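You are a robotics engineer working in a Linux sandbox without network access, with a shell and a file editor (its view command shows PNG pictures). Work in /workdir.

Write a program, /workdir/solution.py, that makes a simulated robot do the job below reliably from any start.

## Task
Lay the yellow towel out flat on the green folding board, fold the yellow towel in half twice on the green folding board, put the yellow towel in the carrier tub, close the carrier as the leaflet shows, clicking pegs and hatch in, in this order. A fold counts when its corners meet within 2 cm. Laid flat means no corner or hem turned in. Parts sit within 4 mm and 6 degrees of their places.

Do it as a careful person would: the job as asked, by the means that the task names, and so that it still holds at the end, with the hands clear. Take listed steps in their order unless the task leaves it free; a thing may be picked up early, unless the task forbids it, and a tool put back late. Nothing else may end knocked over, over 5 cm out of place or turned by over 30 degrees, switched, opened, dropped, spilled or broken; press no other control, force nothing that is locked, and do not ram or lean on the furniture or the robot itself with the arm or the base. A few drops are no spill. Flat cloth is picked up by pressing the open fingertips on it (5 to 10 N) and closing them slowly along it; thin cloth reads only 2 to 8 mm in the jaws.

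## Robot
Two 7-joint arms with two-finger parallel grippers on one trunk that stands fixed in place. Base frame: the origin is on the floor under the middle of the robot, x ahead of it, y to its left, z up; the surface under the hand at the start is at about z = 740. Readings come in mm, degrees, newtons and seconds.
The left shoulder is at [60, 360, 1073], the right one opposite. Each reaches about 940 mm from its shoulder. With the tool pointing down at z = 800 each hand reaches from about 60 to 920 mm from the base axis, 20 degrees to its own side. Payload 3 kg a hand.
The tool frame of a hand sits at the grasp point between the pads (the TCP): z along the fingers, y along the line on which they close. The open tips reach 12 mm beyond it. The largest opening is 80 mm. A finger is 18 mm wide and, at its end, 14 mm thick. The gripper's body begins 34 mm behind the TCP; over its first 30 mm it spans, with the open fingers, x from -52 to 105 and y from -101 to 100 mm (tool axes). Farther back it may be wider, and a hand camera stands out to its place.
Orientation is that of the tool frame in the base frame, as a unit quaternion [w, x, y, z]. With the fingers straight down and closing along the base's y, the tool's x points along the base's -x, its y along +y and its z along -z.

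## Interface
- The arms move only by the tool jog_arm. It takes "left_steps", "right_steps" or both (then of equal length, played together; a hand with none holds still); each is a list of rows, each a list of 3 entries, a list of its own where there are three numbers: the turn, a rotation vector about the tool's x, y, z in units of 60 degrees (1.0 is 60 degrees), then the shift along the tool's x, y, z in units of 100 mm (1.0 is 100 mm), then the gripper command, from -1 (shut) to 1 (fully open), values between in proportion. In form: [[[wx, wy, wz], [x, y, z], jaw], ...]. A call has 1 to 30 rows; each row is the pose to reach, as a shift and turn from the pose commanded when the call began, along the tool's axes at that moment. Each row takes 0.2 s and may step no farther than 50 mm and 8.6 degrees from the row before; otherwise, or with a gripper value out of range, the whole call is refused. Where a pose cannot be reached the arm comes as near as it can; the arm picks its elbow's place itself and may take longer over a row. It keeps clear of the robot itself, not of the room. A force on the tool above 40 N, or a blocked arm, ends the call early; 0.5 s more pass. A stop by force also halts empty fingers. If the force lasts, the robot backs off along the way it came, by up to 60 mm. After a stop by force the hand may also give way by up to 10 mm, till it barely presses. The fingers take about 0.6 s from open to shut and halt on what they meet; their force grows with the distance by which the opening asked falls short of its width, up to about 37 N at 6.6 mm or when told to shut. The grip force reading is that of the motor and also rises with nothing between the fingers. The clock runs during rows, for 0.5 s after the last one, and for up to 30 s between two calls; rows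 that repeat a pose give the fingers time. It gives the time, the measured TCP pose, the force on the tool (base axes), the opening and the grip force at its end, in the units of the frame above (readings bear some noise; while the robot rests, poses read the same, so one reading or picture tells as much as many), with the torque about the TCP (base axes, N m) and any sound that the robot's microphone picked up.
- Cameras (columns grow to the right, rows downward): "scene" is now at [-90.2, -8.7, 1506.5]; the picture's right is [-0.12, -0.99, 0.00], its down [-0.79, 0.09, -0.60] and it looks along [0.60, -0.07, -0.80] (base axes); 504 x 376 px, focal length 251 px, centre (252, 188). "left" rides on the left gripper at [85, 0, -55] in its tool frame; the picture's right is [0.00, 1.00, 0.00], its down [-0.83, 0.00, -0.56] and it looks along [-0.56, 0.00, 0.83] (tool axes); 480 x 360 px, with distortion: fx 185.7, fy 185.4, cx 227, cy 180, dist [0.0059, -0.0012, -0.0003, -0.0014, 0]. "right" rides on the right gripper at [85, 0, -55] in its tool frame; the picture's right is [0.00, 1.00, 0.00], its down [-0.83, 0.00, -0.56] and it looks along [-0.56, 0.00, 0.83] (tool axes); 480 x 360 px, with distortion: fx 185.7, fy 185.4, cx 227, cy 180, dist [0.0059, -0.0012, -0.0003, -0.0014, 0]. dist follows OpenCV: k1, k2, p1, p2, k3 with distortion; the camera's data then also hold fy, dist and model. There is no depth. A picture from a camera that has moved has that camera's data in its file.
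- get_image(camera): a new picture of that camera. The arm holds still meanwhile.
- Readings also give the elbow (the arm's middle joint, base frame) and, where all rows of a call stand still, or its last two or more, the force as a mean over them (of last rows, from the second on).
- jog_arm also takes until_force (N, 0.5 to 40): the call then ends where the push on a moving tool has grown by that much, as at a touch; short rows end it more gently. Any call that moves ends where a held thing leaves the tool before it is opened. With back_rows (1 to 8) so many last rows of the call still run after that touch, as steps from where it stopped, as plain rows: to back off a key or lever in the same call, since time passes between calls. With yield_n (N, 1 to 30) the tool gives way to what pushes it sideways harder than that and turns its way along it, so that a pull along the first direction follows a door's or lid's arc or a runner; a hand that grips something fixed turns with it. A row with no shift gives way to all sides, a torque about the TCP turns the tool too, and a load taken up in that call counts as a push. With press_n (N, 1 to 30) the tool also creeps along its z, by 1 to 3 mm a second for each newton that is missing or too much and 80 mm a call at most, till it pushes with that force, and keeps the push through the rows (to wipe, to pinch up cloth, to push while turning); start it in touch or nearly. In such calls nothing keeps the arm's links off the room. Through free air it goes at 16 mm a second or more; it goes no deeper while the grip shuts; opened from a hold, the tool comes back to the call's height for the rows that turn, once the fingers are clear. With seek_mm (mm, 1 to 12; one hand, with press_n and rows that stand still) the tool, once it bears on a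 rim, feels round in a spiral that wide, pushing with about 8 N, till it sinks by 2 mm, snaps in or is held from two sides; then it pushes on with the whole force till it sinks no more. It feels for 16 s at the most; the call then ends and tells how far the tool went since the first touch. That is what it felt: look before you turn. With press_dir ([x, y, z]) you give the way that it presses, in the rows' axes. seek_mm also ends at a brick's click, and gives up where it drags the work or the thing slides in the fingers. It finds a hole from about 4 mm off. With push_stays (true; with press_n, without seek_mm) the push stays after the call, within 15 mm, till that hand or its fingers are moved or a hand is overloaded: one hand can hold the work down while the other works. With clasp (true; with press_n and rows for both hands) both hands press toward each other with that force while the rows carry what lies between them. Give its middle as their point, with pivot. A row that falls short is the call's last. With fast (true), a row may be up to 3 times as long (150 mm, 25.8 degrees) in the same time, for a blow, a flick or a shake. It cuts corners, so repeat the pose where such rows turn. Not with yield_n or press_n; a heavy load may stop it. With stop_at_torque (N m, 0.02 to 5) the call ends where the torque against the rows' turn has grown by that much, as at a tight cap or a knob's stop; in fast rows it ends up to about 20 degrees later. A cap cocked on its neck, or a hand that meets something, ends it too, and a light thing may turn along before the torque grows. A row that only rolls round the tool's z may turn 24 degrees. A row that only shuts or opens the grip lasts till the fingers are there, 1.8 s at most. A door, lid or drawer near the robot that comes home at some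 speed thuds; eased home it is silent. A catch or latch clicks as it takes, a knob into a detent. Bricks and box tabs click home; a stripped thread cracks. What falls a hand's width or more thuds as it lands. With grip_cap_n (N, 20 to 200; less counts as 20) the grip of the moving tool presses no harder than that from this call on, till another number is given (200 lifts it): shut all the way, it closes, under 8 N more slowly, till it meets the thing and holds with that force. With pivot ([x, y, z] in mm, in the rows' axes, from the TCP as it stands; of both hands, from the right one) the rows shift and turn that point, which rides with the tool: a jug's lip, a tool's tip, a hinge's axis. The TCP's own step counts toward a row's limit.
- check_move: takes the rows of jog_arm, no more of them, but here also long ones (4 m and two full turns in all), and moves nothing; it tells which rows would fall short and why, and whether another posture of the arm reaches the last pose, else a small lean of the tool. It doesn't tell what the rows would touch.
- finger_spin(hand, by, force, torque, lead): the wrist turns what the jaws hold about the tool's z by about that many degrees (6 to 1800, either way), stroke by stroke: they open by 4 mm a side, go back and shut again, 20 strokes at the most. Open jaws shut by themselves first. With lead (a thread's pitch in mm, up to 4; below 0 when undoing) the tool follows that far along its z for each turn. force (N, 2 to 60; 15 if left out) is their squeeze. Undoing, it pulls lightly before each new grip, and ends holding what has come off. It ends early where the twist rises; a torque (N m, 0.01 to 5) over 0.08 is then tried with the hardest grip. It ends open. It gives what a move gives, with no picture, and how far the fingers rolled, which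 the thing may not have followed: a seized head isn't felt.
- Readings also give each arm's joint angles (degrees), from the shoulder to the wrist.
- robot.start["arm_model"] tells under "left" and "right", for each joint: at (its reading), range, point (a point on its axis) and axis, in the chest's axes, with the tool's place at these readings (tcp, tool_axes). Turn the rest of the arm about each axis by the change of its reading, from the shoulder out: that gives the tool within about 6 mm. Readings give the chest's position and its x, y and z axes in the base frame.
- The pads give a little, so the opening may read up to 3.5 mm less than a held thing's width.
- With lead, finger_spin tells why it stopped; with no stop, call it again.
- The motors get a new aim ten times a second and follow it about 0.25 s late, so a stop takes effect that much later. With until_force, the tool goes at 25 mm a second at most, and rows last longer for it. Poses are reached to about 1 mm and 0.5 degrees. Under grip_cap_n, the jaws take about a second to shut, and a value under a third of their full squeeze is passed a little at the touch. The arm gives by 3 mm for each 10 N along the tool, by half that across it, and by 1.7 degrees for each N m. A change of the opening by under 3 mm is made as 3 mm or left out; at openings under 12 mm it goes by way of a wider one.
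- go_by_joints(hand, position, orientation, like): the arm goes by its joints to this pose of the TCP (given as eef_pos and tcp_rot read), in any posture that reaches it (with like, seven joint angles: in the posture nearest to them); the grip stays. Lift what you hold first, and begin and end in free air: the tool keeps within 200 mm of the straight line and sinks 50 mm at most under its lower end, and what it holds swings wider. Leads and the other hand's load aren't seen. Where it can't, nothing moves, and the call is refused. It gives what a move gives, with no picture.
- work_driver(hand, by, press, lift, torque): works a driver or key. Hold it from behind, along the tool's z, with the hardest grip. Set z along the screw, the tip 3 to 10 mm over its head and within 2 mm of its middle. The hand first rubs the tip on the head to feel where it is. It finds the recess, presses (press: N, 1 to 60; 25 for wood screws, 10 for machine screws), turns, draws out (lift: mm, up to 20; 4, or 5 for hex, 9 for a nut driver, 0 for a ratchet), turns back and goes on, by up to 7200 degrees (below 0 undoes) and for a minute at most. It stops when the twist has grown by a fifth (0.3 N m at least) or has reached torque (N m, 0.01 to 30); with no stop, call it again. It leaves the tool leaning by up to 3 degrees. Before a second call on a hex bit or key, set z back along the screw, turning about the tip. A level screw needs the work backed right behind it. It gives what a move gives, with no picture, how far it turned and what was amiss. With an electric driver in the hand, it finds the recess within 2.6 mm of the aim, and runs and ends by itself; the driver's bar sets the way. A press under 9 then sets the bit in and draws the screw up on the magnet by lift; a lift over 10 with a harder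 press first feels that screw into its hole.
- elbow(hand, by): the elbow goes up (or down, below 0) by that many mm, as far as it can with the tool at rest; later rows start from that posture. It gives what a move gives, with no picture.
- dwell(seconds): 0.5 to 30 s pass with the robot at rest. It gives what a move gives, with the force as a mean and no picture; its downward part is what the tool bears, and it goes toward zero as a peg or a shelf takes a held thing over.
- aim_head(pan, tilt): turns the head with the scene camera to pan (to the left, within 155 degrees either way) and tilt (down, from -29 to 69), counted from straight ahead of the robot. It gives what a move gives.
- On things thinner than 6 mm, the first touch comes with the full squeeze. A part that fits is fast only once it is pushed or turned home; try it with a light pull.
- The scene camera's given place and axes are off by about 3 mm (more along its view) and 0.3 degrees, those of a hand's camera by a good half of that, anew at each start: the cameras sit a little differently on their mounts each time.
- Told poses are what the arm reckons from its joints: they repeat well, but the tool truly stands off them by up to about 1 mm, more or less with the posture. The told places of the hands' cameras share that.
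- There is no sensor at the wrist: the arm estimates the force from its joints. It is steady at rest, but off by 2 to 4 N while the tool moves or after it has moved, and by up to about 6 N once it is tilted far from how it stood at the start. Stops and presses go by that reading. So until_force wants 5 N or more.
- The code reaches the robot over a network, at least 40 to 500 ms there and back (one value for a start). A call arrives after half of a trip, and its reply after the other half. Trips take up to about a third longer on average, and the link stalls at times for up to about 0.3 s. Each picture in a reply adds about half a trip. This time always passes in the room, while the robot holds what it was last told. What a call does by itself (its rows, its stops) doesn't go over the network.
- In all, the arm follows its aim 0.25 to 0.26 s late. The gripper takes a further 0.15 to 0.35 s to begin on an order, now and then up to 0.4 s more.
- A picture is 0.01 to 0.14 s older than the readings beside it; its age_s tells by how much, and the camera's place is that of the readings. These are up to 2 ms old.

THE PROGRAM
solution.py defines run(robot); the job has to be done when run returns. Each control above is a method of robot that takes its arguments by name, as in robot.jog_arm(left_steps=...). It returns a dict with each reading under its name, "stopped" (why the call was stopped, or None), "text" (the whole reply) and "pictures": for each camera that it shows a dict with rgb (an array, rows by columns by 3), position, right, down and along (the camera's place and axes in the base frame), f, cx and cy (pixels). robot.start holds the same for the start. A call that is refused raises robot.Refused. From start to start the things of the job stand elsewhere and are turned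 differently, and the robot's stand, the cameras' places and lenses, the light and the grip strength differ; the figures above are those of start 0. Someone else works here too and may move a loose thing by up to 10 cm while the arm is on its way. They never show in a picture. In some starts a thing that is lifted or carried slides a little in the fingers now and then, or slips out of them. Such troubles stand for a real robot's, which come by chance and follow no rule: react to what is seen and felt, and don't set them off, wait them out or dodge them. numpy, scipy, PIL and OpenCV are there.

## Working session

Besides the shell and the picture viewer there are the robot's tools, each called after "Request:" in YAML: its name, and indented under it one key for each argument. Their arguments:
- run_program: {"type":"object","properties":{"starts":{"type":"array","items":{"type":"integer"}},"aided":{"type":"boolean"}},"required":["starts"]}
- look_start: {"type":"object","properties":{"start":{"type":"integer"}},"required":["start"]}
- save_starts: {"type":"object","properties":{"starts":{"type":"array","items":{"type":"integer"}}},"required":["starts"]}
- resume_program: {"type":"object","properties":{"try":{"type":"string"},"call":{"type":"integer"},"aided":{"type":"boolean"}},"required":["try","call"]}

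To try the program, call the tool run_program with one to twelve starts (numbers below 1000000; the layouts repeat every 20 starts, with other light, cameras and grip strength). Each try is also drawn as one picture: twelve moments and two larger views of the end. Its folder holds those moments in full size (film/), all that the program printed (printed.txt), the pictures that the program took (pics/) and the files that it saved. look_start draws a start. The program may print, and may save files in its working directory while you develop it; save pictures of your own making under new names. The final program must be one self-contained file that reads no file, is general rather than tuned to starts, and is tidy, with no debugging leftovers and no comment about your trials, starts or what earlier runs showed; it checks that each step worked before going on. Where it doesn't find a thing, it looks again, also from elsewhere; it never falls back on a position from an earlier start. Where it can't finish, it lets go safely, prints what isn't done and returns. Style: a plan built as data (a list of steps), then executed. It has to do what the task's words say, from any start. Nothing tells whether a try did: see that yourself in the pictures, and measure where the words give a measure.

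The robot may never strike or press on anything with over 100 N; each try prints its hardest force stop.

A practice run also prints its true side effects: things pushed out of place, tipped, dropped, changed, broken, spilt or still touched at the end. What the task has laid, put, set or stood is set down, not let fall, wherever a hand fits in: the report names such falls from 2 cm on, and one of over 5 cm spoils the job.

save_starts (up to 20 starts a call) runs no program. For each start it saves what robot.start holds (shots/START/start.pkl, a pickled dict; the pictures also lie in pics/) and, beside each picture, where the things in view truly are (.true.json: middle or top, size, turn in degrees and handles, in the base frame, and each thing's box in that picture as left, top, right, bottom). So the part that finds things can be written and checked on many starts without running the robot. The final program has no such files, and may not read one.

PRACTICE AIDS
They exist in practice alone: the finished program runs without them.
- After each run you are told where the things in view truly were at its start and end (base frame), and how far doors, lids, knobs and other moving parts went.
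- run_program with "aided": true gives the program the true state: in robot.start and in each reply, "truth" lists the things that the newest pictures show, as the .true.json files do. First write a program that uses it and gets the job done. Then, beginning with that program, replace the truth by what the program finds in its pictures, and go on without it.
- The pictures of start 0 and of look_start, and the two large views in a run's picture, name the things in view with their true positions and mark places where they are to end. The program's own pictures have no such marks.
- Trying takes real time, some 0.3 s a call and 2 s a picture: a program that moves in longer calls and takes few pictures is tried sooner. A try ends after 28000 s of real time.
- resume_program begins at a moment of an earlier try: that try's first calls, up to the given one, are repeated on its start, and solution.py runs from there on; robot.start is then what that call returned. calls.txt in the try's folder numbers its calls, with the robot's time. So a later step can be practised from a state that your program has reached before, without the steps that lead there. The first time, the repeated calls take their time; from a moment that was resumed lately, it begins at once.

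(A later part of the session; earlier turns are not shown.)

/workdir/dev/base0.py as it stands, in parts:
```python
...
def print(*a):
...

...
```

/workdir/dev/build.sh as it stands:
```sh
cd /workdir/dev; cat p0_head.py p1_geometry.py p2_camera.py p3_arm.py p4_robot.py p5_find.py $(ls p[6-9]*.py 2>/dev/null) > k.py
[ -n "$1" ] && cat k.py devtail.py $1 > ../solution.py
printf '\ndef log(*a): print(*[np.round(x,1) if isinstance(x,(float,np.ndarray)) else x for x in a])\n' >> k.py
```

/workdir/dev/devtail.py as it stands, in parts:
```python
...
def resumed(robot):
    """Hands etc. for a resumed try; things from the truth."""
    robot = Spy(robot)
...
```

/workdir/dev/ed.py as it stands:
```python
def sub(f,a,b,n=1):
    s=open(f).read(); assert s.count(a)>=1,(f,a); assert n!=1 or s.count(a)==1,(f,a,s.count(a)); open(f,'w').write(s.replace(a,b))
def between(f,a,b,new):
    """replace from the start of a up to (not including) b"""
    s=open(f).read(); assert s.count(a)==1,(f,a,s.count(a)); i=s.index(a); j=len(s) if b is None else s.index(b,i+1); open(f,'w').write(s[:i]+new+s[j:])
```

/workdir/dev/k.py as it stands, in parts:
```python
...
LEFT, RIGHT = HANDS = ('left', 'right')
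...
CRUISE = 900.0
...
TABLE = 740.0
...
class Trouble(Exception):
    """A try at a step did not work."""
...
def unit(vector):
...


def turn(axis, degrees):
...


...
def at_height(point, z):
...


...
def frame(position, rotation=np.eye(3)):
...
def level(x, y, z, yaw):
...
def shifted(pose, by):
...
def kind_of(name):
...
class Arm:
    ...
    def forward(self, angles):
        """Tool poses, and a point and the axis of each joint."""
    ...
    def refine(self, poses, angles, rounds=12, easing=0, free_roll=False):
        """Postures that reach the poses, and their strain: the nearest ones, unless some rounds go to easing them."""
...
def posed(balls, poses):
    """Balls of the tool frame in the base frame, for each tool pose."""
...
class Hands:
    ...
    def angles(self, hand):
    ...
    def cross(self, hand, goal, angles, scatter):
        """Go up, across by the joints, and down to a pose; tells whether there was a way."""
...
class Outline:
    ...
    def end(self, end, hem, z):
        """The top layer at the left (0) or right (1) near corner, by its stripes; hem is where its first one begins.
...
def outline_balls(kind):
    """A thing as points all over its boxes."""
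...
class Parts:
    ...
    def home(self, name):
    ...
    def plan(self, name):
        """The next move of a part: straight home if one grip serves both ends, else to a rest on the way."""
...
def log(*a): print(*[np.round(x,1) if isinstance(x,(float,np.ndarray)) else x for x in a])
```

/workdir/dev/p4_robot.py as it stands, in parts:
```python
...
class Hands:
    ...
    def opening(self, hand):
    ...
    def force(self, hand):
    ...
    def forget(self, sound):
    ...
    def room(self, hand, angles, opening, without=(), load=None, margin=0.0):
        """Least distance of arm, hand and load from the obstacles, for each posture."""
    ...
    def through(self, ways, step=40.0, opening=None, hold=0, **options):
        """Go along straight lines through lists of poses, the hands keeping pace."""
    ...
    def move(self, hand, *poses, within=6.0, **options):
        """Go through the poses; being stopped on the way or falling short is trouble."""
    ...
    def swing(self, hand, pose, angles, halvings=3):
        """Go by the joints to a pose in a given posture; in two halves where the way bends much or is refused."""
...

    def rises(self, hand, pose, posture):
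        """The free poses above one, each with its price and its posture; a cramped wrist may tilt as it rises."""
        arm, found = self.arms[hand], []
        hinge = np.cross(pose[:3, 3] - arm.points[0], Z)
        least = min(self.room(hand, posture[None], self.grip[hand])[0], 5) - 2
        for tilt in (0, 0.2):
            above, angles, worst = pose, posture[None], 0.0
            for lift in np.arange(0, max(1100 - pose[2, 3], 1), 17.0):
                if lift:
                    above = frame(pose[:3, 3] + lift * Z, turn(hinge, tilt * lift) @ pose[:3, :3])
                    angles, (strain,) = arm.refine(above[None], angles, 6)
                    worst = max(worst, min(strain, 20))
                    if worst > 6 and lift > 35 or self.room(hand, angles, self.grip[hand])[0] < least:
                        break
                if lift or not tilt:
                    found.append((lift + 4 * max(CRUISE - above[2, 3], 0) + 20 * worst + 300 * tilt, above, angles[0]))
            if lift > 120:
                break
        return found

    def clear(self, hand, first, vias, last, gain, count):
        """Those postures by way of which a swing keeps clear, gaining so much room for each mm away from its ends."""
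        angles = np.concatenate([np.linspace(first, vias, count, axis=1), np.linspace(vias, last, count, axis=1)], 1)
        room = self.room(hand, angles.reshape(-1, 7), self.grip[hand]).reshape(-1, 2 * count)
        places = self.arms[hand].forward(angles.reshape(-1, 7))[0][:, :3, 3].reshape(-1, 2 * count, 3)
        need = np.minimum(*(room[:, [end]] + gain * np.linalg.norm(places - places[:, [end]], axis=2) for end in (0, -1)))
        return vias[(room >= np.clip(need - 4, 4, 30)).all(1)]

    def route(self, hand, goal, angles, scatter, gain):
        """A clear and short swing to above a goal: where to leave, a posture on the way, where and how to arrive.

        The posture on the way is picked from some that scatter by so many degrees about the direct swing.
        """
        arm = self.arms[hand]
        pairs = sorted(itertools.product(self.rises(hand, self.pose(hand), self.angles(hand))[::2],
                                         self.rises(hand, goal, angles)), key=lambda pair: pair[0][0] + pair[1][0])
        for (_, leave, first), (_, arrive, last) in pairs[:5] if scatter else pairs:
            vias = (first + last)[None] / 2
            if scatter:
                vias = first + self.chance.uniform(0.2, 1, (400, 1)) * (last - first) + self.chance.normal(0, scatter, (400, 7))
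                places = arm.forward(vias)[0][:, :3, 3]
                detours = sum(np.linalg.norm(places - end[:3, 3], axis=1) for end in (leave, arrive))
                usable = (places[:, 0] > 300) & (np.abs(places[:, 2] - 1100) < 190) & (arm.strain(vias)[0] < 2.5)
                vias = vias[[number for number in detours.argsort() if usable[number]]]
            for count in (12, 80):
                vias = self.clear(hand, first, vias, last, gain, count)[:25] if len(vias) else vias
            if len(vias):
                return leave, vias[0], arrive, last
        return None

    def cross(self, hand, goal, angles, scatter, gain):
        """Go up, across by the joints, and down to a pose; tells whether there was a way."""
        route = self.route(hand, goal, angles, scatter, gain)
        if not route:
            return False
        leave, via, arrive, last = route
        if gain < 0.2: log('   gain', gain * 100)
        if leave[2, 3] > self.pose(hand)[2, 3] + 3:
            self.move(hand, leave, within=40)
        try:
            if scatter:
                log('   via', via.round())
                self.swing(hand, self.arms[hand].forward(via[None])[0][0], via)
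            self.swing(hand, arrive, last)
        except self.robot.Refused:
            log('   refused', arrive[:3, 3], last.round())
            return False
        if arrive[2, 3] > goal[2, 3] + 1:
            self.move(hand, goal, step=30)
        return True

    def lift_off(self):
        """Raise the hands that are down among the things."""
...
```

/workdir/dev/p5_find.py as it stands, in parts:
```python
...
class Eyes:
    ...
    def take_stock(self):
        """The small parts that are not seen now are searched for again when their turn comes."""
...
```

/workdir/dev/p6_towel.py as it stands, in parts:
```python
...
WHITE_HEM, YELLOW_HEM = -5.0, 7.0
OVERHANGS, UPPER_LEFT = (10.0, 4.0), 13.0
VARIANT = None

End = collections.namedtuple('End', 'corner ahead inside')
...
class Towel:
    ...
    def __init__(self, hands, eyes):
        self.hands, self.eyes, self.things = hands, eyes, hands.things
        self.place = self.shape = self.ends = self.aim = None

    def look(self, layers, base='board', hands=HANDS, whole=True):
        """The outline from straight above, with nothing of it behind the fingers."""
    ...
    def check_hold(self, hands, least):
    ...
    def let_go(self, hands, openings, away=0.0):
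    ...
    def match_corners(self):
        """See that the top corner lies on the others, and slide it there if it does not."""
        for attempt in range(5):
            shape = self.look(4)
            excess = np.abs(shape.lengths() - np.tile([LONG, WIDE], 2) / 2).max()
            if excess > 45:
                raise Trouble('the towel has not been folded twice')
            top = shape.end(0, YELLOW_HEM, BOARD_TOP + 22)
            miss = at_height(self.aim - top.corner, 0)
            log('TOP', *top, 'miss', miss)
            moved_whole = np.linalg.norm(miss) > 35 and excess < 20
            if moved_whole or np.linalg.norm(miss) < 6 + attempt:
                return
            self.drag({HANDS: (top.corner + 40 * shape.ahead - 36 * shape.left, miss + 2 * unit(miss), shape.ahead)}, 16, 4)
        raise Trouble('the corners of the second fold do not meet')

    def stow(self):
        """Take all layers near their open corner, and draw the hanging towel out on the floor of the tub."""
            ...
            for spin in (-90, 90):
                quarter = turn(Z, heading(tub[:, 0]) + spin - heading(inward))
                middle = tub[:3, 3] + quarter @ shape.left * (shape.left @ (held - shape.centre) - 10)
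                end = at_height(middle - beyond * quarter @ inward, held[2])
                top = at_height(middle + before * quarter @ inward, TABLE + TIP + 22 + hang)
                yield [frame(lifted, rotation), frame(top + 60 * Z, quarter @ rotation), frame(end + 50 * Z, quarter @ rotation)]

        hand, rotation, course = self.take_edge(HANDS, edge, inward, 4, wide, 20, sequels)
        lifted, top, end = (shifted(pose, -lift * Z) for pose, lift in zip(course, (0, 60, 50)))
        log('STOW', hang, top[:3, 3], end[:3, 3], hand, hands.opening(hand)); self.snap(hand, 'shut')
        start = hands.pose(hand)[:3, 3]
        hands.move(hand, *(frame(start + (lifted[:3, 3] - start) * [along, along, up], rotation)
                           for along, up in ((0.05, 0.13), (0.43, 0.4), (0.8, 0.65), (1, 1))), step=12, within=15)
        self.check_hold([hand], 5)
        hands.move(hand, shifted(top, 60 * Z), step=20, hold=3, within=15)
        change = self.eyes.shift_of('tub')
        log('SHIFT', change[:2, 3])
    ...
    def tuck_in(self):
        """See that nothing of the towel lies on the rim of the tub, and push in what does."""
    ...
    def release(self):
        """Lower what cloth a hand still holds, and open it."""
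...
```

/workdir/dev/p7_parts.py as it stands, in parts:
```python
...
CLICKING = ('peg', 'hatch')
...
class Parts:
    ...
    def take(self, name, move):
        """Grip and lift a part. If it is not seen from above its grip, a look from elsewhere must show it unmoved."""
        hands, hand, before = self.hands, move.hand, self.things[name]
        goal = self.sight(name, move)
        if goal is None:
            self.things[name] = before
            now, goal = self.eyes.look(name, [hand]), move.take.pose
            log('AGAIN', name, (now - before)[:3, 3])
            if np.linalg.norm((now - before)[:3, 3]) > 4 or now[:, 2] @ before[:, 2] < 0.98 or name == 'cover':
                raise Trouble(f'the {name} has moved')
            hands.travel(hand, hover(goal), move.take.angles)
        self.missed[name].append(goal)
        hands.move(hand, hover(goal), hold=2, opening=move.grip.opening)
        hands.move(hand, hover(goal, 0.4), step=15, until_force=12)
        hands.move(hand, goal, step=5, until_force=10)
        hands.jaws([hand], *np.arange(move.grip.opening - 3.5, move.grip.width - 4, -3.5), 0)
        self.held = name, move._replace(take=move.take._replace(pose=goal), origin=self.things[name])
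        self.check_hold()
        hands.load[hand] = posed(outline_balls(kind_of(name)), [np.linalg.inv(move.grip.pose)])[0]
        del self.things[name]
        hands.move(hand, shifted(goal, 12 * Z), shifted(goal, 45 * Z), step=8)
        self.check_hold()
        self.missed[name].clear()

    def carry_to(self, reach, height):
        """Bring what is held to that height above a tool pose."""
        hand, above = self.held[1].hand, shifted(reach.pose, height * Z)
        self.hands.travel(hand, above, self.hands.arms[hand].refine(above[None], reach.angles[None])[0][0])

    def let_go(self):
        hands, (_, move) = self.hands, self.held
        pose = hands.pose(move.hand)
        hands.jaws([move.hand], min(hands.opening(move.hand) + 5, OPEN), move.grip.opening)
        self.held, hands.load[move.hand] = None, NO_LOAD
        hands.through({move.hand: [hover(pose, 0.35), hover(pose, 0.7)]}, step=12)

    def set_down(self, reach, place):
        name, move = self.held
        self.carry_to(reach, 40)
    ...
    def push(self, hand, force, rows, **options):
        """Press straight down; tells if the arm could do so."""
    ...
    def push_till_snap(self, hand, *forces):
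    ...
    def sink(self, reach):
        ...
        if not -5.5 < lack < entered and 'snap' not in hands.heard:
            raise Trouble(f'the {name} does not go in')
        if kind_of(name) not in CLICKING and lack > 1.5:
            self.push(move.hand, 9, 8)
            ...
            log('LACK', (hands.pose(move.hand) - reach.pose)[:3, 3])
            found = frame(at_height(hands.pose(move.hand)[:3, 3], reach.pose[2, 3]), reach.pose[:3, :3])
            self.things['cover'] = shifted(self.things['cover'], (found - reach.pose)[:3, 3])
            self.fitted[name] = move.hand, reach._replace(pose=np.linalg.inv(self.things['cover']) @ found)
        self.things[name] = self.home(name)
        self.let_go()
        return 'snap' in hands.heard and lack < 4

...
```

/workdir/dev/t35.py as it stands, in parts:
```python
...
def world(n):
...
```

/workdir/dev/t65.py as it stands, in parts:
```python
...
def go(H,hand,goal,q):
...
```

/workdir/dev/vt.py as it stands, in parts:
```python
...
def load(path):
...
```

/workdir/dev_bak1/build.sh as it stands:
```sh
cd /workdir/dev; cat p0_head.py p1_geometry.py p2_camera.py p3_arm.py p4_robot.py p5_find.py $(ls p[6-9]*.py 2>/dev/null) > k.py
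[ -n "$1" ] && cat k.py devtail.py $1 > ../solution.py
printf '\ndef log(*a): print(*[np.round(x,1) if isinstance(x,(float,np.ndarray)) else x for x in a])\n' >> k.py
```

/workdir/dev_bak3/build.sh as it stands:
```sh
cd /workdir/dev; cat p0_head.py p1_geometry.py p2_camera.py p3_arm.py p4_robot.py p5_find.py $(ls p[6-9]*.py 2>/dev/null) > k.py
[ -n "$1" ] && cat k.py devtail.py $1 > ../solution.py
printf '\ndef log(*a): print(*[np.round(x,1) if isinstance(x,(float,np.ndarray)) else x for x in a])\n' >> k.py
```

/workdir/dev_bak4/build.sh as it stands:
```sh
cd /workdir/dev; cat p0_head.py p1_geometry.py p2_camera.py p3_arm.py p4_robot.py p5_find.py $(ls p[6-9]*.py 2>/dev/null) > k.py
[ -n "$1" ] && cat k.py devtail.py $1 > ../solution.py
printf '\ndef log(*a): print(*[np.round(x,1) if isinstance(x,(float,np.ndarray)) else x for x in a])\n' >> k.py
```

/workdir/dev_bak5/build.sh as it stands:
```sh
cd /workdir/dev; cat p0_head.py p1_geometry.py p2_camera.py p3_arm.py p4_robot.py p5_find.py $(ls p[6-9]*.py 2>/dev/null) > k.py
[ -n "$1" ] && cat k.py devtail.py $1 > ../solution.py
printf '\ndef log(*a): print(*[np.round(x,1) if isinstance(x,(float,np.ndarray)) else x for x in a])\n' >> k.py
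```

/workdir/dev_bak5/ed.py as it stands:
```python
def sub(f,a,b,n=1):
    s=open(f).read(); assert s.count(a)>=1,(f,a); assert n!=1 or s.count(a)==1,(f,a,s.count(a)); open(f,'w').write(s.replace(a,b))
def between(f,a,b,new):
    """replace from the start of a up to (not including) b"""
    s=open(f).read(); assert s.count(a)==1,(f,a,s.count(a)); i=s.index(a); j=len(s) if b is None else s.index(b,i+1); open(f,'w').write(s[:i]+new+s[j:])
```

```bash
cd /workdir/dev; sh build.sh; python3 - <<'E'
from ed import *
between('t65.py','def go(','for n in map','''def go(H,hand,goal,q):
    t=time.time()
    for gain in (0.25,0.1,0):
      for sc in (0,15,25,35):
        r=H.route(hand,goal,q,sc,gain)
        if r:
            A=H.arms[hand]; path=np.linspace(r[1],r[3],100); room=H.room(hand,path,H.grip[hand]); pl=A.forward(path)[0][:,:3,3]; d=np.linalg.norm(pl-pl[-1],axis=1)
            return 'g%.2f sc%d leave %d via %s arrive %d room %s %.1fs'%(gain,sc,r[0][2,3],pl[0].round().astype(int).tolist(),r[2][2,3],[int(room[d>=x].min()) if (d>=x).any() else 0 for x in (0,15,40,80)],time.time()-t)
    return 'FAIL %.1fs'%(time.time()-t)
''')
E
(python3 t65.py 0 8 13 17 > /tmp/a.txt &  python3 t65.py 18 7 14 5 3 > /tmp/b.txt; wait); cat /tmp/a.txt /tmp/b.txt
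```

```text
0 left 5.3 [-88, -13, 84, 159, -144, -23, -37] in: FAIL 22.1s
      out: g0.25 sc15 leave 896 via [527, 142, 1171] arrive 1019 room [107, 111, 121, 141] 2.3s | park: g0.25 sc15 leave 896 via [502, 318, 1034] arrive 1080 room [96, 96, 96, 96] 0.8s
8 left 4.7 [-107, 13, 101, 160, 144, -21, 27] in: FAIL 23.9s
      out: g0.10 sc25 leave 896 via [592, 333, 1185] arrive 1002 room [51, 51, 51, 51] 7.0s | park: g0.25 sc15 leave 896 via [550, 561, 996] arrive 1080 room [51, 51, 51, 51] 1.7s
13 left 5.3 [-88, -13, 84, 159, -144, -23, -37] in: FAIL 11.1s
      out: g0.25 sc15 leave 896 via [527, 142, 1171] arrive 1019 room [107, 111, 121, 141] 1.2s | park: g0.25 sc15 leave 896 via [502, 318, 1034] arrive 1080 room [96, 96, 96, 96] 0.4s
17 left 5.3 [-88, -13, 84, 159, -144, -23, -37] in: FAIL 12.3s
      out: g0.25 sc15 leave 896 via [420, 214, 1037] arrive 1002 room [90, 90, 95, 108] 1.7s | park: g0.25 sc15 leave 896 via [470, 597, 1093] arrive 1080 room [249, 249, 249, 249] 1.3s
18 left 3.3 [-70, 13, 77, 152, 143, -23, 40] in: g0.25 sc0 leave 994 via [612, 368, 1016] arrive 942 room [30, 30, 30, 30] 0.4s
      out: g0.25 sc0 leave 930 via [605, 253, 975] arrive 1002 room [43, 43, 43, 43] 0.2s | park: g0.25 sc0 leave 930 via [544, 689, 995] arrive 1080 room [180, 180, 180, 180] 0.1s
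7 left 1.8 [-66, 14, 63, 146, 143, -19, 29] in: g0.25 sc0 leave 925 via [691, 555, 1036] arrive 943 room [36, 36, 36, 36] 0.2s
      out: g0.25 sc0 leave 931 via [715, 403, 1045] arrive 1002 room [76, 76, 76, 80] 0.1s | park: g0.25 sc0 leave 931 via [510, 818, 1051] arrive 1080 room [255, 255, 255, 255] 0.2s
14 left 1.8 [-66, 14, 63, 146, 143, -19, 29] in: g0.25 sc0 leave 959 via [650, 550, 1006] arrive 943 room [36, 36, 36, 36] 0.2s
      out: g0.25 sc0 leave 931 via [715, 403, 1044] arrive 1002 room [76, 76, 76, 80] 0.1s | park: g0.25 sc0 leave 931 via [510, 818, 1050] arrive 1080 room [254, 254, 254, 254] 0.1s
5 left 1.6 [-110, 36, 80, 157, -97, 23, -124] in: g0.25 sc0 leave 1096 via [494, 442, 956] arrive 1079 room [43, 43, 43, 43] 0.6s
      out: g0.25 sc15 leave 898 via [677, 584, 1185] arrive 1002 room [39, 39, 39, 39] 1.4s | park: g0.25 sc15 leave 898 via [600, 649, 1029] arrive 1080 room [150, 150, 150, 150] 0.6s
3 right 0.1 [66, 32, 0, 108, -32, 36, -88] in: g0.25 sc0 leave 994 via [430, 208, 940] arrive 960 room [34, 34, 34, 40] 0.3s
      out: g0.25 sc0 leave 932 via [442, 234, 951] arrive 1019 room [33, 33, 33, 33] 0.2s | park: g0.25 sc0 leave 932 via [688, -463, 1006] arrive 1080 room [208, 208, 208, 208] 0.2s
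```

```bash
cd /workdir/dev; cat > t71.py <<'E'
from t35 import *
import k, sys; k.log=lambda *a:None
for n in (0,8):
    H,E,P=world(n); H.things['cover']=P.home('cover'); name='peg near'
    for leg in range(3):
        m=P.plan(name)
        if m.goal is None: break
        H.things[name]=m.goal
    del H.things[name]
    A=H.arms[m.hand]; H.grip[m.hand]=0; hand=m.hand
    H.load[m.hand]=posed(outline_balls('peg'),[np.linalg.inv(m.grip.pose)])[0]
    pose=shifted(m.put.pose,40*Z); q0=A.refine(pose[None],m.put.angles[None])[0][0]
    out=unit(at_height(pose[:3,3]-A.points[0],0)); hinge=np.cross(out,Z)
    print(n,pose[:3,3].round(),q0.round())
    for tilt,drift,start in ((0,0,0),(0.2,0,0),(-0.2,0,0),(0,1,34),(0,1.5,34),(0.2,1,34),(0,1,17),(0,2,34)):
        q=q0[None]; row=[]
        for lift in np.arange(17,160,17.):
            ab=frame(pose[:3,3]+lift*Z+drift*max(lift-start,0)*out, turn(hinge,tilt*lift)@pose[:3,:3])
            q,(s,)=A.refine(ab[None],q,6); row.append('%.1f/%d'%(s,H.room(hand,q,0)[0]))
        print('  ',tilt,drift,start,*row,q[0].round().astype(int))
E
python3 t71.py
```

```text
0 [297. 328. 857.] [ -88.  -13.   84.  159. -144.  -23.  -37.]
   0 0 0 3.4/7 3.6/12 inf/7 inf/19 inf/35 inf/53 inf/71 inf/83 inf/91 [ -32  -26   29  149 -163  -32  -14]
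   0.2 0 0 3.1/7 3.2/10 inf/15 inf/42 inf/69 inf/95 inf/119 inf/138 inf/154 [ -22  -51    8  165 -145  -32  -41]
   -0.2 0 0 3.7/8 inf/0 inf/-4 inf/7 inf/20 inf/22 inf/23 inf/56 inf/106 [ -83  -21   79  127 -163  -32  -12]
   0 1 34 3.4/7 3.6/12 inf/5 inf/19 inf/36 inf/27 inf/34 inf/58 inf/94 [ -80  -12   80  127 -163  -32   -8]
   0 1.5 34 3.4/7 3.6/12 inf/5 inf/19 inf/22 inf/16 inf/53 inf/95 inf/121 [-117  -16  116  114 -163  -32   -8]
   0.2 1 34 3.1/7 3.2/10 3.1/9 3.0/26 2.8/44 2.7/61 2.5/59 2.2/66 2.0/78 [ -35  -27   25  155 -127  -25  -53]
   0 1 17 3.4/7 3.5/-2 inf/5 inf/19 inf/31 inf/18 inf/35 inf/69 inf/108 [ -92  -12   92  124 -163  -32   -8]
   0 2 34 3.4/7 3.6/12 inf/5 inf/19 inf/0 inf/44 inf/77 inf/109 inf/163 [-135  -23  132  100 -161  -32   -8]
8 [297. 428. 857.] [-107.   13.  101.  160.  144.  -21.   27.]
   0 0 0 3.4/7 3.7/12 inf/15 inf/22 inf/37 inf/54 inf/73 inf/89 inf/96 [-156   28  150  150  163  -32    6]
   0.2 0 0 3.4/7 3.8/10 inf/17 inf/45 inf/72 inf/97 inf/118 inf/139 inf/156 [-163   53  163  165  137  -32   39]
   -0.2 0 0 3.5/8 inf/4 inf/-1 inf/11 inf/24 inf/31 inf/25 inf/54 inf/101 [-107   21  102  128  163  -32    3]
   0 1 34 3.4/7 3.7/12 inf/8 inf/22 inf/37 inf/35 inf/37 inf/55 inf/85 [-112   13  103  128  163  -32    0]
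   0 1.5 34 3.4/7 3.7/12 inf/8 inf/22 inf/32 inf/18 inf/45 inf/89 inf/120 [-75  16  68 115 163 -32   1]
   0.2 1 34 3.4/7 3.8/10 3.8/9 3.9/26 4.1/43 4.3/61 4.6/61 5.0/67 5.7/79 [-160   27  160  156  127  -20   45]
   0 1 17 3.4/7 3.5/-2 inf/7 inf/22 inf/37 inf/22 inf/36 inf/61 inf/96 [-100   13   91  124  163  -32    0]
   0 2 34 3.4/7 3.7/12 inf/8 inf/22 inf/3 inf/32 inf/77 inf/104 inf/150 [-57  24  51 101 160 -32   1]
```

```bash
cd /workdir/dev; python3 - <<'E'
from ed import *
between('p4_robot.py', '    def rises(self', '    def clear(self', '''    def rises(self, hand, pose, posture):
        """The free ways up from a pose, each with its price and last posture; a cramped arm may tilt and reach out."""
        arm, found = self.arms[hand], []
        out = unit(at_height(pose[:3, 3] - arm.points[0], 0))
        least = min(self.room(hand, posture[None], self.grip[hand])[0], 5) - 2
        for tilt, drift in ((0, 0), (0.2, 0), (0.2, 1)):
            way, angles, worst = [pose], posture[None], 0.0
            for lift in np.arange(0, max(1100 - pose[2, 3], 1), 17.0):
                if lift:
                    way = way + [frame(pose[:3, 3] + lift * Z + drift * max(lift - 34, 0) * out,
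                                       turn(np.cross(out, Z), tilt * lift) @ pose[:3, :3])]
                    angles, (strain,) = arm.refine(way[-1][None], angles, 6)
                    worst = max(worst, min(strain, 20))
                    if worst > 6 and lift > 35 or self.room(hand, angles, self.grip[hand])[0] < least:
                        break
                if lift > 34 * drift or not tilt:
                    price = lift + 4 * max(CRUISE - way[-1][2, 3], 0) + 20 * worst + 300 * tilt
                    found.append((price, way[:-1:2] + way[-1:], angles[0]))
            if lift > 120:
                break
        return found

''')
sub('p4_robot.py','"""A clear and short swing to above a goal: where to leave, a posture on the way, where and how to arrive.','"""A clear and short swing to above a goal: the way up, a posture in between, the way down and its first posture.')
sub('p4_robot.py','for (_, leave, first), (_, arrive, last) in','for (_, up, first), (_, down, last) in')
sub('p4_robot.py','np.linalg.norm(places - end[:3, 3], axis=1) for end in (leave, arrive))','np.linalg.norm(places - way[-1][:3, 3], axis=1) for way in (up, down))')
sub('p4_robot.py','return leave, vias[0], arrive, last','return up, vias[0], down[::-1], last')
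sub('p4_robot.py','leave, via, arrive, last = route','up, via, down, last = route')
sub('p4_robot.py','''        if leave[2, 3] > self.pose(hand)[2, 3] + 3:
            self.move(hand, leave, within=40)''','''        if up[1:]:
            self.move(hand, *up[1:], step=50, within=40)''')
sub('p4_robot.py','self.swing(hand, arrive, last)','self.swing(hand, down[0], last)')
sub('p4_robot.py',"log('   refused', arrive[:3, 3]","log('   refused', down[0][:3, 3]")
sub('p4_robot.py','''        if arrive[2, 3] > goal[2, 3] + 1:
            self.move(hand, goal, step=30)''','''        if down[1:]:
            self.move(hand, *down[1:], step=50)''')
sub('t65.py','r[0][2,3],pl[0].round().astype(int).tolist(),r[2][2,3]','r[0][-1][2,3],pl[0].round().astype(int).tolist(),r[2][0][2,3]')
E
sh build.sh; (python3 t65.py 0 8 13 17 > /tmp/a.txt &  python3 t65.py 18 7 14 5 3 > /tmp/b.txt; wait); cat /tmp/a.txt /tmp/b.txt
```

```text
0 left 5.3 [-88, -13, 84, 159, -144, -23, -37] in: g0.25 sc0 leave 994 via [535, 562, 975] arrive 975 room [53, 53, 54, 72] 0.3s
      out: g0.25 sc0 leave 930 via [589, 413, 1048] arrive 1002 room [88, 88, 88, 91] 0.2s | park: g0.25 sc0 leave 930 via [490, 761, 1109] arrive 1080 room [306, 306, 306, 306] 0.2s
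8 left 4.7 [-107, 13, 101, 160, 144, -21, 27] in: g0.25 sc0 leave 994 via [635, 466, 1056] arrive 959 room [39, 39, 39, 47] 0.4s
      out: g0.25 sc0 leave 964 via [583, 327, 946] arrive 1019 room [33, 33, 33, 33] 0.2s | park: g0.25 sc0 leave 964 via [513, 735, 991] arrive 1080 room [172, 172, 172, 172] 0.1s
13 left 5.3 [-88, -13, 84, 159, -144, -23, -37] in: g0.25 sc0 leave 993 via [492, 573, 966] arrive 975 room [52, 52, 54, 71] 0.3s
      out: g0.25 sc0 leave 930 via [589, 412, 1048] arrive 1002 room [88, 88, 88, 91] 0.2s | park: g0.25 sc0 leave 930 via [490, 761, 1109] arrive 1080 room [306, 306, 306, 306] 0.1s
17 left 5.3 [-88, -13, 84, 159, -144, -23, -37] in: g0.25 sc0 leave 994 via [535, 562, 975] arrive 975 room [53, 53, 54, 72] 0.2s
      out: g0.25 sc0 leave 930 via [590, 412, 1048] arrive 1002 room [88, 88, 88, 91] 0.2s | park: g0.25 sc0 leave 930 via [490, 761, 1109] arrive 1080 room [306, 306, 306, 306] 0.1s
18 left 3.3 [-70, 13, 77, 152, 143, -23, 40] in: g0.25 sc0 leave 994 via [612, 368, 1016] arrive 942 room [30, 30, 30, 30] 0.4s
      out: g0.25 sc0 leave 930 via [605, 253, 975] arrive 1002 room [43, 43, 43, 43] 0.2s | park: g0.25 sc0 leave 930 via [544, 689, 995] arrive 1080 room [180, 180, 180, 180] 0.1s
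7 left 1.8 [-66, 14, 63, 146, 143, -19, 29] in: g0.25 sc0 leave 925 via [691, 555, 1036] arrive 943 room [36, 36, 36, 36] 0.3s
      out: g0.25 sc0 leave 931 via [715, 403, 1045] arrive 1002 room [76, 76, 76, 80] 0.1s | park: g0.25 sc0 leave 931 via [510, 818, 1051] arrive 1080 room [255, 255, 255, 255] 0.1s
14 left 1.8 [-66, 14, 63, 146, 143, -19, 29] in: g0.25 sc0 leave 959 via [650, 550, 1006] arrive 943 room [36, 36, 36, 36] 0.2s
      out: g0.25 sc0 leave 931 via [715, 403, 1044] arrive 1002 room [76, 76, 76, 80] 0.1s | park: g0.25 sc0 leave 931 via [510, 818, 1050] arrive 1080 room [254, 254, 254, 254] 0.1s
5 left 1.6 [-110, 36, 80, 157, -97, 23, -124] in: g0.25 sc0 leave 1096 via [494, 442, 956] arrive 1079 room [43, 43, 43, 43] 0.3s
      out: g0.25 sc15 leave 898 via [677, 584, 1185] arrive 1002 room [39, 39, 39, 39] 0.8s | park: g0.25 sc15 leave 898 via [600, 649, 1029] arrive 1080 room [150, 150, 150, 150] 0.3s
3 right 0.1 [66, 32, 0, 108, -32, 36, -88] in: g0.25 sc0 leave 994 via [430, 208, 940] arrive 960 room [34, 34, 34, 40] 0.2s
      out: g0.25 sc0 leave 932 via [442, 234, 951] arrive 1019 room [33, 33, 33, 33] 0.1s | park: g0.25 sc0 leave 932 via [688, -463, 1006] arrive 1080 room [208, 208, 208, 208] 0.1s
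```

```bash
cd /workdir/dev; python3 - <<'E'
from ed import *
between('p7_parts.py', "        self.check_hold()\n        hands.forget('snap')", "            found = frame(", '''        self.check_hold()
        hands.forget('snap')

        def lack():
            return (hands.pose(move.hand) - reach.pose)[2, 3]

        hands.through({move.hand: [shifted(reach.pose, rise * Z) for rise in (depth + 14, -7)]}, step=2, until_force=7)
        log('LACK', (hands.pose(move.hand) - reach.pose)[:3, 3], hands.force(move.hand), np.array(hands.reading[move.hand + '_wrist_torque']) * 100)
        entered = depth - (4.5 if name == 'cover' else 3.5)
        if 1.5 < lack() < depth + 25:
            self.push_till_snap(move.hand, *((11, 17) if kind_of(name) in CLICKING else (9,)))
            log('LACK', (hands.pose(move.hand) - reach.pose)[:3, 3])
            if lack() > entered and 'snap' not in hands.heard:
                self.push(move.hand, 12, 2, seek_mm=7)
                log('LACK seek', (hands.pose(move.hand) - reach.pose)[:3, 3])
        if not -5.5 < lack() < entered and 'snap' not in hands.heard:
            raise Trouble(f'the {name} does not go in')
        if kind_of(name) in CLICKING:
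            self.push_till_snap(move.hand, 17, 24)
            log('LACK', (hands.pose(move.hand) - reach.pose)[:3, 3])
''')
sub('p7_parts.py', """        self.things[name] = self.home(name)
        self.let_go()
        return 'snap' in hands.heard and lack < 4""", """        clicked = 'snap' in hands.heard and lack() < 4
        self.things[name] = self.home(name)
        self.let_go()
        return clicked""")
sub('p6_towel.py', 'OVERHANGS, UPPER_LEFT = (10.0, 4.0), 13.0', 'OVERHANGS, UPPER_LEFT = (15.0, 7.0), 13.0')
sub('p6_towel.py', """            miss = at_height(self.aim - top.corner, 0)
""", """            self.aim = self.aim + max(top.inside - UPPER_LEFT - (self.aim - top.corner) @ shape.left, 0) * shape.left
            miss = at_height(self.aim - top.corner, 0)
""")
sub('p6_towel.py', """        lifted, top, end = (shifted(""", """        if hands.opening(hand) < ALL_LAYERS and not self.regrasped:
            self.regrasped = True
            raise Trouble('a layer is missing from the jaws')
        lifted, top, end = (shifted(""")
sub('p6_towel.py', "        self.place = self.shape = self.ends = self.aim = None\n", "        self.place = self.shape = self.ends = self.aim = None\n        self.regrasped = False\n")
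sub('p6_towel.py', "VARIANT = None\n", "ALL_LAYERS = 11.0\nVARIANT = None\n")
E
cat > d11.py <<'E'
def run(robot):
    global VARIANT
    VARIANT = (0.27, 62, 68, 24, 0.25)
    robot, H, E, T, P = resumed(robot)
    for h in HANDS:
        if H.grip[h] < 20: H.grip[h] = 0
    T.release(); H.lift_off()
    E.take_stock()
    try:
        T.stow(); T.tuck_in(); print('ok')
    except Trouble as e: print(e)
E
sh build.sh d11.py; sed -n 186,190p ../runs/045_start88/calls.txt; grep -n "def take_stock" -A22 p5_find.py
```

```text
186 422.5 s jog_arm
187 424.5 s jog_arm
188 429.4 s jog_arm
189 429.7 s get_image
190 434.5 s jog_arm
250:    def take_stock(self):
251-        """The small parts that are not seen now are searched for again when their turn comes."""
252-        missing = self.survey(['leaflet', *LARGE, *BLOCKS, *list(HOMES)[1:]], least=3) & set(LARGE)
253-        if missing:
254-            raise Trouble(f"not to be seen: {', '.join(sorted(missing))}")
255-
256-    def shift_of(self, name):
257-        """How a large thing has been moved since it was looked at, as far as the head can tell."""
258-        before = self.things[name]
259-        if not self.find(self.take('scene'), name) or span(self.things[name][:3, 3], before[:3, 3]) < 32:
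260-            self.things[name] = before
261-        return self.things[name] @ np.linalg.inv(before)
262-
263-    def look(self, name, hands=None):
264-        """Look at a thing from close by, searching for it first if it is not where it was."""
265-        distance, height = {'board': (330, 16), 'tub': (230, 62), 'cover': (230, PLATE)}.get(name, (180, 0))
266-        for attempt in range(4):
267-            if name in self.things:
268-                before = self.things[name][:3, 3]
269-                hand, pose, angles = self.hands.viewpoint(before + height * Z, distance, hands or self.hands.free(),
270-                                                          slant=0 if height else 17, without=[name])
271-                self.hands.travel(hand, pose, angles, opening=OPEN)
272-                if self.find(self.take(hand), name):
```

Request:
resume_program:
  try: "045_start88"
  call: 188
  aided: true

```text
start 88: the program crashed; ended at 457 s after 9 calls; force stops 1, the hardest at 40 N; side effects: none; picture: runs/046_start88/film.png
truly, at the start (base frame, mm): yellow towel middle [435.0, 110.0, 764.0], its own corners [[575.0, -18.0, 759.0], [550.0, 286.0, 759.0], [394.0, 141.0, 764.0], [317.0, -28.0, 759.0]], 77% lying open; green folding board top [438.0, 98.0, 756.0], turned 90.0 degrees; carrier tub top [448.0, 428.0, 744.0], turned -90.0 degrees; carrier cover middle [437.0, -243.0, 795.0], turned -91.0 degrees; drinking bottle middle [635.0, -87.0, 790.0], turned -90.0 degrees; cover peg middle [702.0, 370.0, 750.0], turned -170.0 degrees; cover peg middle [649.0, 187.0, 750.0], turned -170.0 degrees; feeding hatch middle [635.0, -158.0, 776.0], turned 90.0 degrees; bottle block middle [635.0, -125.0, 757.0], turned -90.0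 degrees; carrier tub middle [448.0, 428.0, 771.0], turned -90.0 degrees; leaflet middle [802.0, 29.0, 873.0], turned -95.0 degrees; green folding board middle [438.0, 98.0, 748.0], turned -90.0 degrees; peg block middle [635.0, 313.0, 751.0], turned -90.0 degrees
truly, at the end (base frame, mm): yellow towel middle [486.0, 206.0, 768.0], its own corners [[427.0, 284.0, 779.0], [431.0, 288.0, 759.0], [419.0, 289.0, 763.0], [422.0, 293.0, 769.0]], 28% lying open; green folding board top [438.0, 98.0, 756.0], turned 90.0 degrees; carrier tub top [445.0, 435.0, 744.0], turned -91.0 degrees; carrier cover middle [407.0, -290.0, 795.0], turned -91.0 degrees; drinking bottle middle [635.0, -87.0, 790.0], turned -90.0 degrees; cover peg middle [702.0, 370.0, 750.0], turned -170.0 degrees; cover peg middle [649.0, 187.0, 750.0], turned -170.0 degrees; feeding hatch middle [635.0, -158.0, 776.0], turned 90.0 degrees; carrier tub middle [445.0, 435.0, 771.0], turned -91.0 degrees; peg block middle [635.0, 313.0, 751.0], turned -90.0 degrees; green folding board middle [438.0, 98.0, 748.0], turned -90.0 degrees
Traceback (most recent call last):
  File "solution.py", line 2042, in run
    E.take_stock()
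    ~~~~~~~~~~~~^^
  File "solution.py", line 1014, in take_stock
    missing = self.survey(['leaflet', *LARGE, *BLOCKS, *list(HOMES)[1:]], least=3) & set(LARGE)
              ~~~~~~~~~~~^^^^^^^^^^^^^^^^^^^^^^^^^^^^^^^^^^^^^^^^^^^^^^^^^^^^^^^^^
  File "solution.py", line 1003, in survey
    for count, picture in enumerate(self.overviews(head), 1):
                          ~~~~~~~~~^^^^^^^^^^^^^^^^^^^^^^^^^
  File "solution.py", line 932, in overviews
    self.hands.park(hand)
    ~~~~~~~~~~~~~~~^^^^^^
  File "solution.py", line 727, in park
    self.travel(hand, self.rest_pose(hand), alone=False)
    ~~~~~~~~~~~^^^^^^^^^^^^^^^^^^^^^^^^^^^^^^^^^^^^^^^^^
  File "solution.py", line 737, in travel
    if not any(self.cross(hand, goal, angles, scatter, gain) for gain in (0.25, 0.1, 0) for scatter in (0, 15, 25, 35)):
           ~~~^^^^^^^^^^^^^^^^^^^^^^^^^^^^^^^^^^^^^^^^^^^^^^^^^^^^^^^^^^^^^^^^^^^^^^^^^^^^^^^^^^^^^^^^^^^^^^^^^^^^^^^^^
  File "solution.py", line 737, in <genexpr>
    if not any(self.cross(hand, goal, angles, scatter, gain) for gain in (0.25, 0.1, 0) for scatter in (0, 15, 25, 35)):
               ~~~~~~~~~~^^^^^^^^^^^^^^^^^^^^^^^^^^^^^^^^^^^
  File "solution.py", line 708, in cross
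    self.swing(hand, down[0], last)
    ~~~~~~~~~~^^^^^^^^^^^^^^^^^^^^^
  File "solution.py", line 640, in swing
    self.swing(hand, path[4], postures[4], halvings - 1)
    ~~~~~~~~~~^^^^^^^^^^^^^^^^^^^^^^^^^^^^^^^^^^^^^^^^^^
  File "solution.py", line 635, in swing
    raise Trouble(f"the {hand} hand was {self.reading['stopped']}")
<run_path>.Trouble: the left hand was stopped (left hand): the force on the tool passed its limit at 40 N (the readings are from after the stop); the commanded pose is now the measured one
```

```bash
cd /workdir/dev; cut -c1-190 ../runs/046_start88/log.txt; sed -n 150,278p p5_find.py
```

```text
#2 t440 jog l [453.7,248.4,778.3] F [-1,1,8] op 10.4 g 31 J [-73,63,69,152,-119,54,1]  {'until_force': 8}
#2 t440 jog r [160.7,-960.6,900.1] F [0,1,1] op 0.0 g 26 J [-74,23,-6,114,4,43,-3]  {'until_force': 8}
#3 t445 jog l [453.6,248.4,778.3] F [-2,0,9] op 10.4 g 32 J [-73,63,69,152,-119,54,2]  {'until_force': 8}
#3 t445 jog r [160.9,-961.,792.8] F [-1,1,0] op 0.0 g 26 J [-76,35,-4,113,4,32,-3]  {'until_force': 8}
#4 t449 jog l [453.9,249.,781.1] F [0,0,-1] op 40.0 g 0 J [-73,62,70,152,-119,54,2]  
#4 t449 jog r [160.9,-961.,792.8] F [-1,1,0] op 40.0 g 0 J [-76,35,-4,113,4,32,-3]  
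#5 t451 jog l [453.8,249.3,845.7] F [0,2,-2] op 40.0 g 0 J [-81,58,82,156,-106,54,-4]  
#5 t451 jog r [161.3,-960.5,862.3] F [0,0,1] op 40.0 g 0 J [-75,27,-5,114,4,39,-3]  
#6 t452 jog l [454.1,249.1,875.2] F [-2,0,-2] op 40.0 g 0 J [-85,57,89,157,-100,55,-7]  
#7 t454 jog r [161.,-960.4,892.1] F [-1,1,-1] op 40.0 g 0 J [-75,24,-6,114,3,42,-2]  
#8 t455 jog l [454.,249.1,943.] F [-1,0,-3] op 40.0 g 0 J [-92,59,103,158,-87,60,-14]  
#9 t457 go_ l [428.4,489.8,795.3] F [0,0,-2] op 40.0 g 0 J [-85,41,63,138,-54,62,-11] like [-85, 35, 50, 131, -43, 63, -8] 
    | stopped (left hand): the force on the tool passed its limit at 40 N (the readings are from after the stop); the commanded pose is now the measured one
        self.mounts = {hand: [] for hand in HANDS}

    def take(self, camera):
        raw = self.robot.get_image(camera=camera)['pictures'][camera]
        held = (self.hands.pose(camera), self.hands.opening(camera)) if camera in HANDS else ()
        picture = Picture(raw, self.white.get(camera), *held)
        self.white[camera] = picture.white
        if held:
            mount = picture.place_by_pads() if picture.opening > OPEN - 1 else None
            if mount is not None:
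                self.mounts[camera].append(mount)
            picture.mask_hand()
            if self.mounts[camera]:
                picture.position += picture.hand[:3, :3] @ (np.median(self.mounts[camera], 0) - CAMERA_AT)
        return picture

    def overviews(self, head):
        """Pictures of the whole table: from the head, then from the hands at more and more places."""
        if head:
            for hand in HANDS:
                self.hands.park(hand)
            yield self.take('scene')
        for x, y, yaw in ((480, 230, 0), (620, 400, -30), (620, 60, 0), (420, 450, 0)):
            for hand in self.hands.free():
                rotation = tool(yaw * SIDE[hand], 20 - CAMERA_LEAN)
                self.hands.travel(hand, frame([x, y * SIDE[hand], 1120] - rotation @ CAMERA_AT, rotation), opening=OPEN)
                yield self.take(hand)

    def tops(self):
        """The heights of the level tops on which something may rest."""
        return {'table': TABLE, **{name: pose[2, 3] + SHAPES[name][0][1][2] for name, pose in self.things.items()
                                   if name in ('board', 'cover', *BLOCKS)}}

    def floor(self, point):
        """The name of the highest top at a place."""
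        over = [(z, name) for name, z in self.tops().items() if name == 'table'
                or (np.abs(carry(np.linalg.inv(self.things[name]), point)[:2]) < SHAPES[name][0][1][:2]).all()]
        return max(over)[1]

    def in_sight(self, picture, point, without):
        sight = point + np.outer(np.arange(15, 300, 8), unit(picture.position - point))
        return clearance(np.hstack([sight, np.zeros((len(sight), 1))])[None], self.hands.obstacles(without))[0] > -4

    def find_part(self, picture, name, known):
        kind = kind_of(name)
        core, mask = part_masks(picture, kind)
        fits = [fit_part(picture, mask, kind, pose) for pose in known]
        sizes = {'peg': ((9, 55), (6, 42)), 'hatch': ((45, 90), (35, 75)), 'bottle': ((32, 135), (25, 70))}[kind]
        for floor, z in self.tops().items():
            for stance in stances(kind, floor):
                for patch in picture.patches(core, z + stance[2, 3], *sizes):
                    if self.floor(patch[:3, 3]) == floor and self.in_sight(picture, patch[:3, 3], [name]):
                        for end in (0, 180)[:1 + (abs(stance[2, 2]) < 0.7)]:
                            guess = patch @ frame([0, 0, 0], turn(Z, end) @ stance[:3, :3])
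                            fits.append(fit_part(picture, mask, kind, guess, range(-75, 90, 25)))
        others = [pose for other, pose in self.things.items() if other != name and kind_of(other) == kind]
        fits = [(pose, overlap - 0.1 * (pose[2, 2] < -0.7) - 0.1 * any(span(pose[:3, 3], old[:3, 3]) > 40 for old in known))
                for pose, overlap in fits if all(span(pose[:3, 3], other[:3, 3]) > 18 for other in others)]
        return best_fit(fits, 0.45 if picture.hand is None else 0.55)

    def find(self, picture, name):
        """Note a thing's place if the picture shows it."""
        known = [self.things[name]] if name in self.things else []
        seen = picture.seen
        if name != 'leaflet' and 'leaflet' in self.things:
            sheet = lattice(np.linspace(22, 300, 20), np.linspace(-205, 205, 30), [0])
            picture.seen = seen & ~picture.cover_up(carry(self.things['leaflet'], sheet), 0)
        if kind_of(name) in PROFILES:
            pose = self.find_part(picture, name, known)
        elif name == 'cover':
            pose = find_cover(picture, known)
        elif name in BLOCKS:
            pose = find_block(picture, name, known)
        else:
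            pose = {'board': find_board, 'tub': find_tub, 'leaflet': find_leaflet}[name](picture, known)
        picture.seen = seen
        if pose is not None and name in LARGE:
            rest = min(COVER_LEVELS if name == 'cover' else [TABLE], key=lambda z: abs(z - pose[2, 3]))
            pose = upright(pose, rest) if abs(rest - pose[2, 3]) < 4 or name != 'cover' else pose
        if pose is not None:
            self.things[name] = pose
            if name == 'cover' and pose[2, 3] == TABLE + SEAT:
                self.things['tub'] = upright(pose, TABLE, wrap(heading(pose[:, 0]), 180))
        return pose is not None

    def survey(self, names, head=True, least=1, beside=()):
        """Look over the table, in at least so many pictures, till these things have been seen; gives those missing.

        The things beside them are noted where they happen to be in view.
        """
        missing = set(names)
        for count, picture in enumerate(self.overviews(head), 1):
            for name in (*beside, *names):
                again = name in beside or count <= least and name not in ('board', 'tub')
                if (again or name in missing) and self.find(picture, name):
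                    missing.discard(name)
            if not missing and count >= least:
                break
        return missing

    def take_stock(self):
        """The small parts that are not seen now are searched for again when their turn comes."""
        missing = self.survey(['leaflet', *LARGE, *BLOCKS, *list(HOMES)[1:]], least=3) & set(LARGE)
        if missing:
            raise Trouble(f"not to be seen: {', '.join(sorted(missing))}")

    def shift_of(self, name):
        """How a large thing has been moved since it was looked at, as far as the head can tell."""
        before = self.things[name]
        if not self.find(self.take('scene'), name) or span(self.things[name][:3, 3], before[:3, 3]) < 32:
            self.things[name] = before
        return self.things[name] @ np.linalg.inv(before)

    def look(self, name, hands=None):
        """Look at a thing from close by, searching for it first if it is not where it was."""
        distance, height = {'board': (330, 16), 'tub': (230, 62), 'cover': (230, PLATE)}.get(name, (180, 0))
        for attempt in range(4):
            if name in self.things:
                before = self.things[name][:3, 3]
                hand, pose, angles = self.hands.viewpoint(before + height * Z, distance, hands or self.hands.free(),
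                                                          slant=0 if height else 17, without=[name])
                self.hands.travel(hand, pose, angles, opening=OPEN)
                if self.find(self.take(hand), name):
                    if span(self.things[name][:3, 3], before) < 45:
                        return self.things[name]
                    continue
            if self.survey([name], head=attempt == 0, beside=BLOCKS * (name not in LARGE)):
                break
        raise Trouble(f'the {name} cannot be made out')
```

```bash
cd /workdir/dev; grep -n "ALL_LAYERS\|OVERHANGS\|regrasped" p6_towel.py; grep -n "def sink" -A45 p7_parts.py; cat t7.py | head -30
```

```text
8:OVERHANGS, UPPER_LEFT = (15.0, 7.0), 13.0
9:ALL_LAYERS = 11.0
132:        self.regrasped = False
348:                      for end, overhang in zip(ends, OVERHANGS)]
423:        if hands.opening(hand) < ALL_LAYERS and not self.regrasped:
424:            self.regrasped = True
270:    def sink(self, reach):
271-        """Lower what is held into its place, feeling for the way if it lands on the rim; tells if it has clicked."""
272-        hands, (name, move) = self.hands, self.held
273-        depth = HOMES[name][2]
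274-        if name == 'cover':
275-            self.carry_to(reach, depth + 22)
276-        else:
277-            reach = self.line_up(reach, depth + 22 + 17 * (name == 'bottle'))
278-        self.check_hold()
279-        hands.forget('snap')
280-
281-        def lack():
282-            return (hands.pose(move.hand) - reach.pose)[2, 3]
283-
284-        hands.through({move.hand: [shifted(reach.pose, rise * Z) for rise in (depth + 14, -7)]}, step=2, until_force=7)
285-        log('LACK', (hands.pose(move.hand) - reach.pose)[:3, 3], hands.force(move.hand), np.array(hands.reading[move.hand + '_wrist_torque']) * 100)
286-        entered = depth - (4.5 if name == 'cover' else 3.5)
287-        if 1.5 < lack() < depth + 25:
288-            self.push_till_snap(move.hand, *((11, 17) if kind_of(name) in CLICKING else (9,)))
289-            log('LACK', (hands.pose(move.hand) - reach.pose)[:3, 3])
290-            if lack() > entered and 'snap' not in hands.heard:
291-                self.push(move.hand, 12, 2, seek_mm=7)
292-                log('LACK seek', (hands.pose(move.hand) - reach.pose)[:3, 3])
293-        if not -5.5 < lack() < entered and 'snap' not in hands.heard:
294-            raise Trouble(f'the {name} does not go in')
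295-        if kind_of(name) in CLICKING:
296-            self.push_till_snap(move.hand, 17, 24)
297-            log('LACK', (hands.pose(move.hand) - reach.pose)[:3, 3])
298-            found = frame(at_height(hands.pose(move.hand)[:3, 3], reach.pose[2, 3]), reach.pose[:3, :3])
299-            self.things['cover'] = shifted(self.things['cover'], (found - reach.pose)[:3, 3])
300-            self.fitted[name] = move.hand, reach._replace(pose=np.linalg.inv(self.things['cover']) @ found)
301-        clicked = 'snap' in hands.heard and lack() < 4
302-        self.things[name] = self.home(name)
303-        self.let_go()
304-        return clicked
305-
306-    def press_home(self, name):
307-        """Push on a part's top with the shut fingertips; tells how far it then stands proud."""
308-        hands, (hand, reach) = self.hands, self.fitted[name]
309-        pose = self.things['cover'] @ reach.pose
310-        if span(hands.pose(hand)[:3, 3], pose[:3, 3]) > 30:
311-            hands.travel(hand, hover(pose, 0.7), reach.angles)
312-        top = self.home(name)[2, 3] + PROFILES[kind_of(name)][-1][0]
313-        pose = frame(at_height(pose[:3, 3], top + np.abs(pose[2, :3]) @ [9, 0, TIP]), pose[:3, :3])
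314-        hands.move(hand, shifted(pose, 28 * Z), opening=0, hold=4)
315-        hands.forget('snap')
from t4 import *
ims=[]
def tpose(kind,t):
    c=np.array(t['centre'])
    if kind=='hatch': return frame([c[0],c[1],781.5])
    if t['tilt']<10: return frame([c[0],c[1],836-32])
    yaw=t['yaw']+(90 if kind=='bottle' else 0)
    return lying(*(c-toward(yaw)*(14 if kind=='bottle' else 9)),yaw)
if __name__=='__main__':
  for n,D in dataset():
    P=pics(D); print(n,end=' ')
    for kind,name,keys in (('peg','cover peg',('peg1','peg2')),('bottle','drinking bottle',('bottle',)),('hatch','feeding hatch',('hatch',))):
        for k in keys:
            p=P[k]; t=min(truth(D,name),key=lambda t:np.linalg.norm(p.project(t['centre'])-[227,180])); T=tpose(kind,t)
            m=part_masks(p,kind)[1]; pose,s=fit_part(p,m,kind,shifted(T,[3,-3,0]),range(0,360,30))
            e=carry(np.linalg.inv(T),pose[:3,3]); print(kind[0],'(%4.1f %4.1f %3.0f|%.2f)'%(e[2] if abs(T[2,2])<.5 else e[0],e[1],angle_between(T,pose),s),end=' ')
            if kind=='bottle':
                u=p.project(t['centre']).astype(int); w=np.s_[u[1]-60:u[1]+60,u[0]-60:u[0]+60]; ims+=[(p.rgb*p.white-4).clip(0,255).astype(np.uint8)[w],(m[w]*255).astype(np.uint8)]
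                p=P['scene']; u=p.project(t['centre']).astype(int); w=np.s_[u[1]-20:u[1]+20,u[0]-20:u[0]+20]; ims+=[cv2.resize(i,None,fx=3,fy=3,interpolation=0) for i in ((p.rgb*p.white-4).clip(0,255).astype(np.uint8)[w],(part_masks(p,kind)[1][w]*255).astype(np.uint8))]
    print()
  save('a',ims,12)
```

```bash
cd /workdir/dev; cat > d11.py <<'E'
def run(robot):
    global VARIANT
    VARIANT = (0.27, 62, 68, 24, 0.25)
    robot, H, E, T, P = resumed(robot)
    H.things['tub'] = level(448, 428, TABLE, 0); H.things['board'] = level(438, 98, TABLE, 0); H.things['cover'] = level(437, -243, TABLE, 0)
    H.grip[LEFT] = 0; H.grip[RIGHT] = 80
    T.release(); H.lift_off()
    E.take_stock()
    try:
        T.stow(); T.tuck_in(); print('ok')
    except Trouble as e: print(e)
E
sh build.sh d11.py
```

```text
(no output)
```

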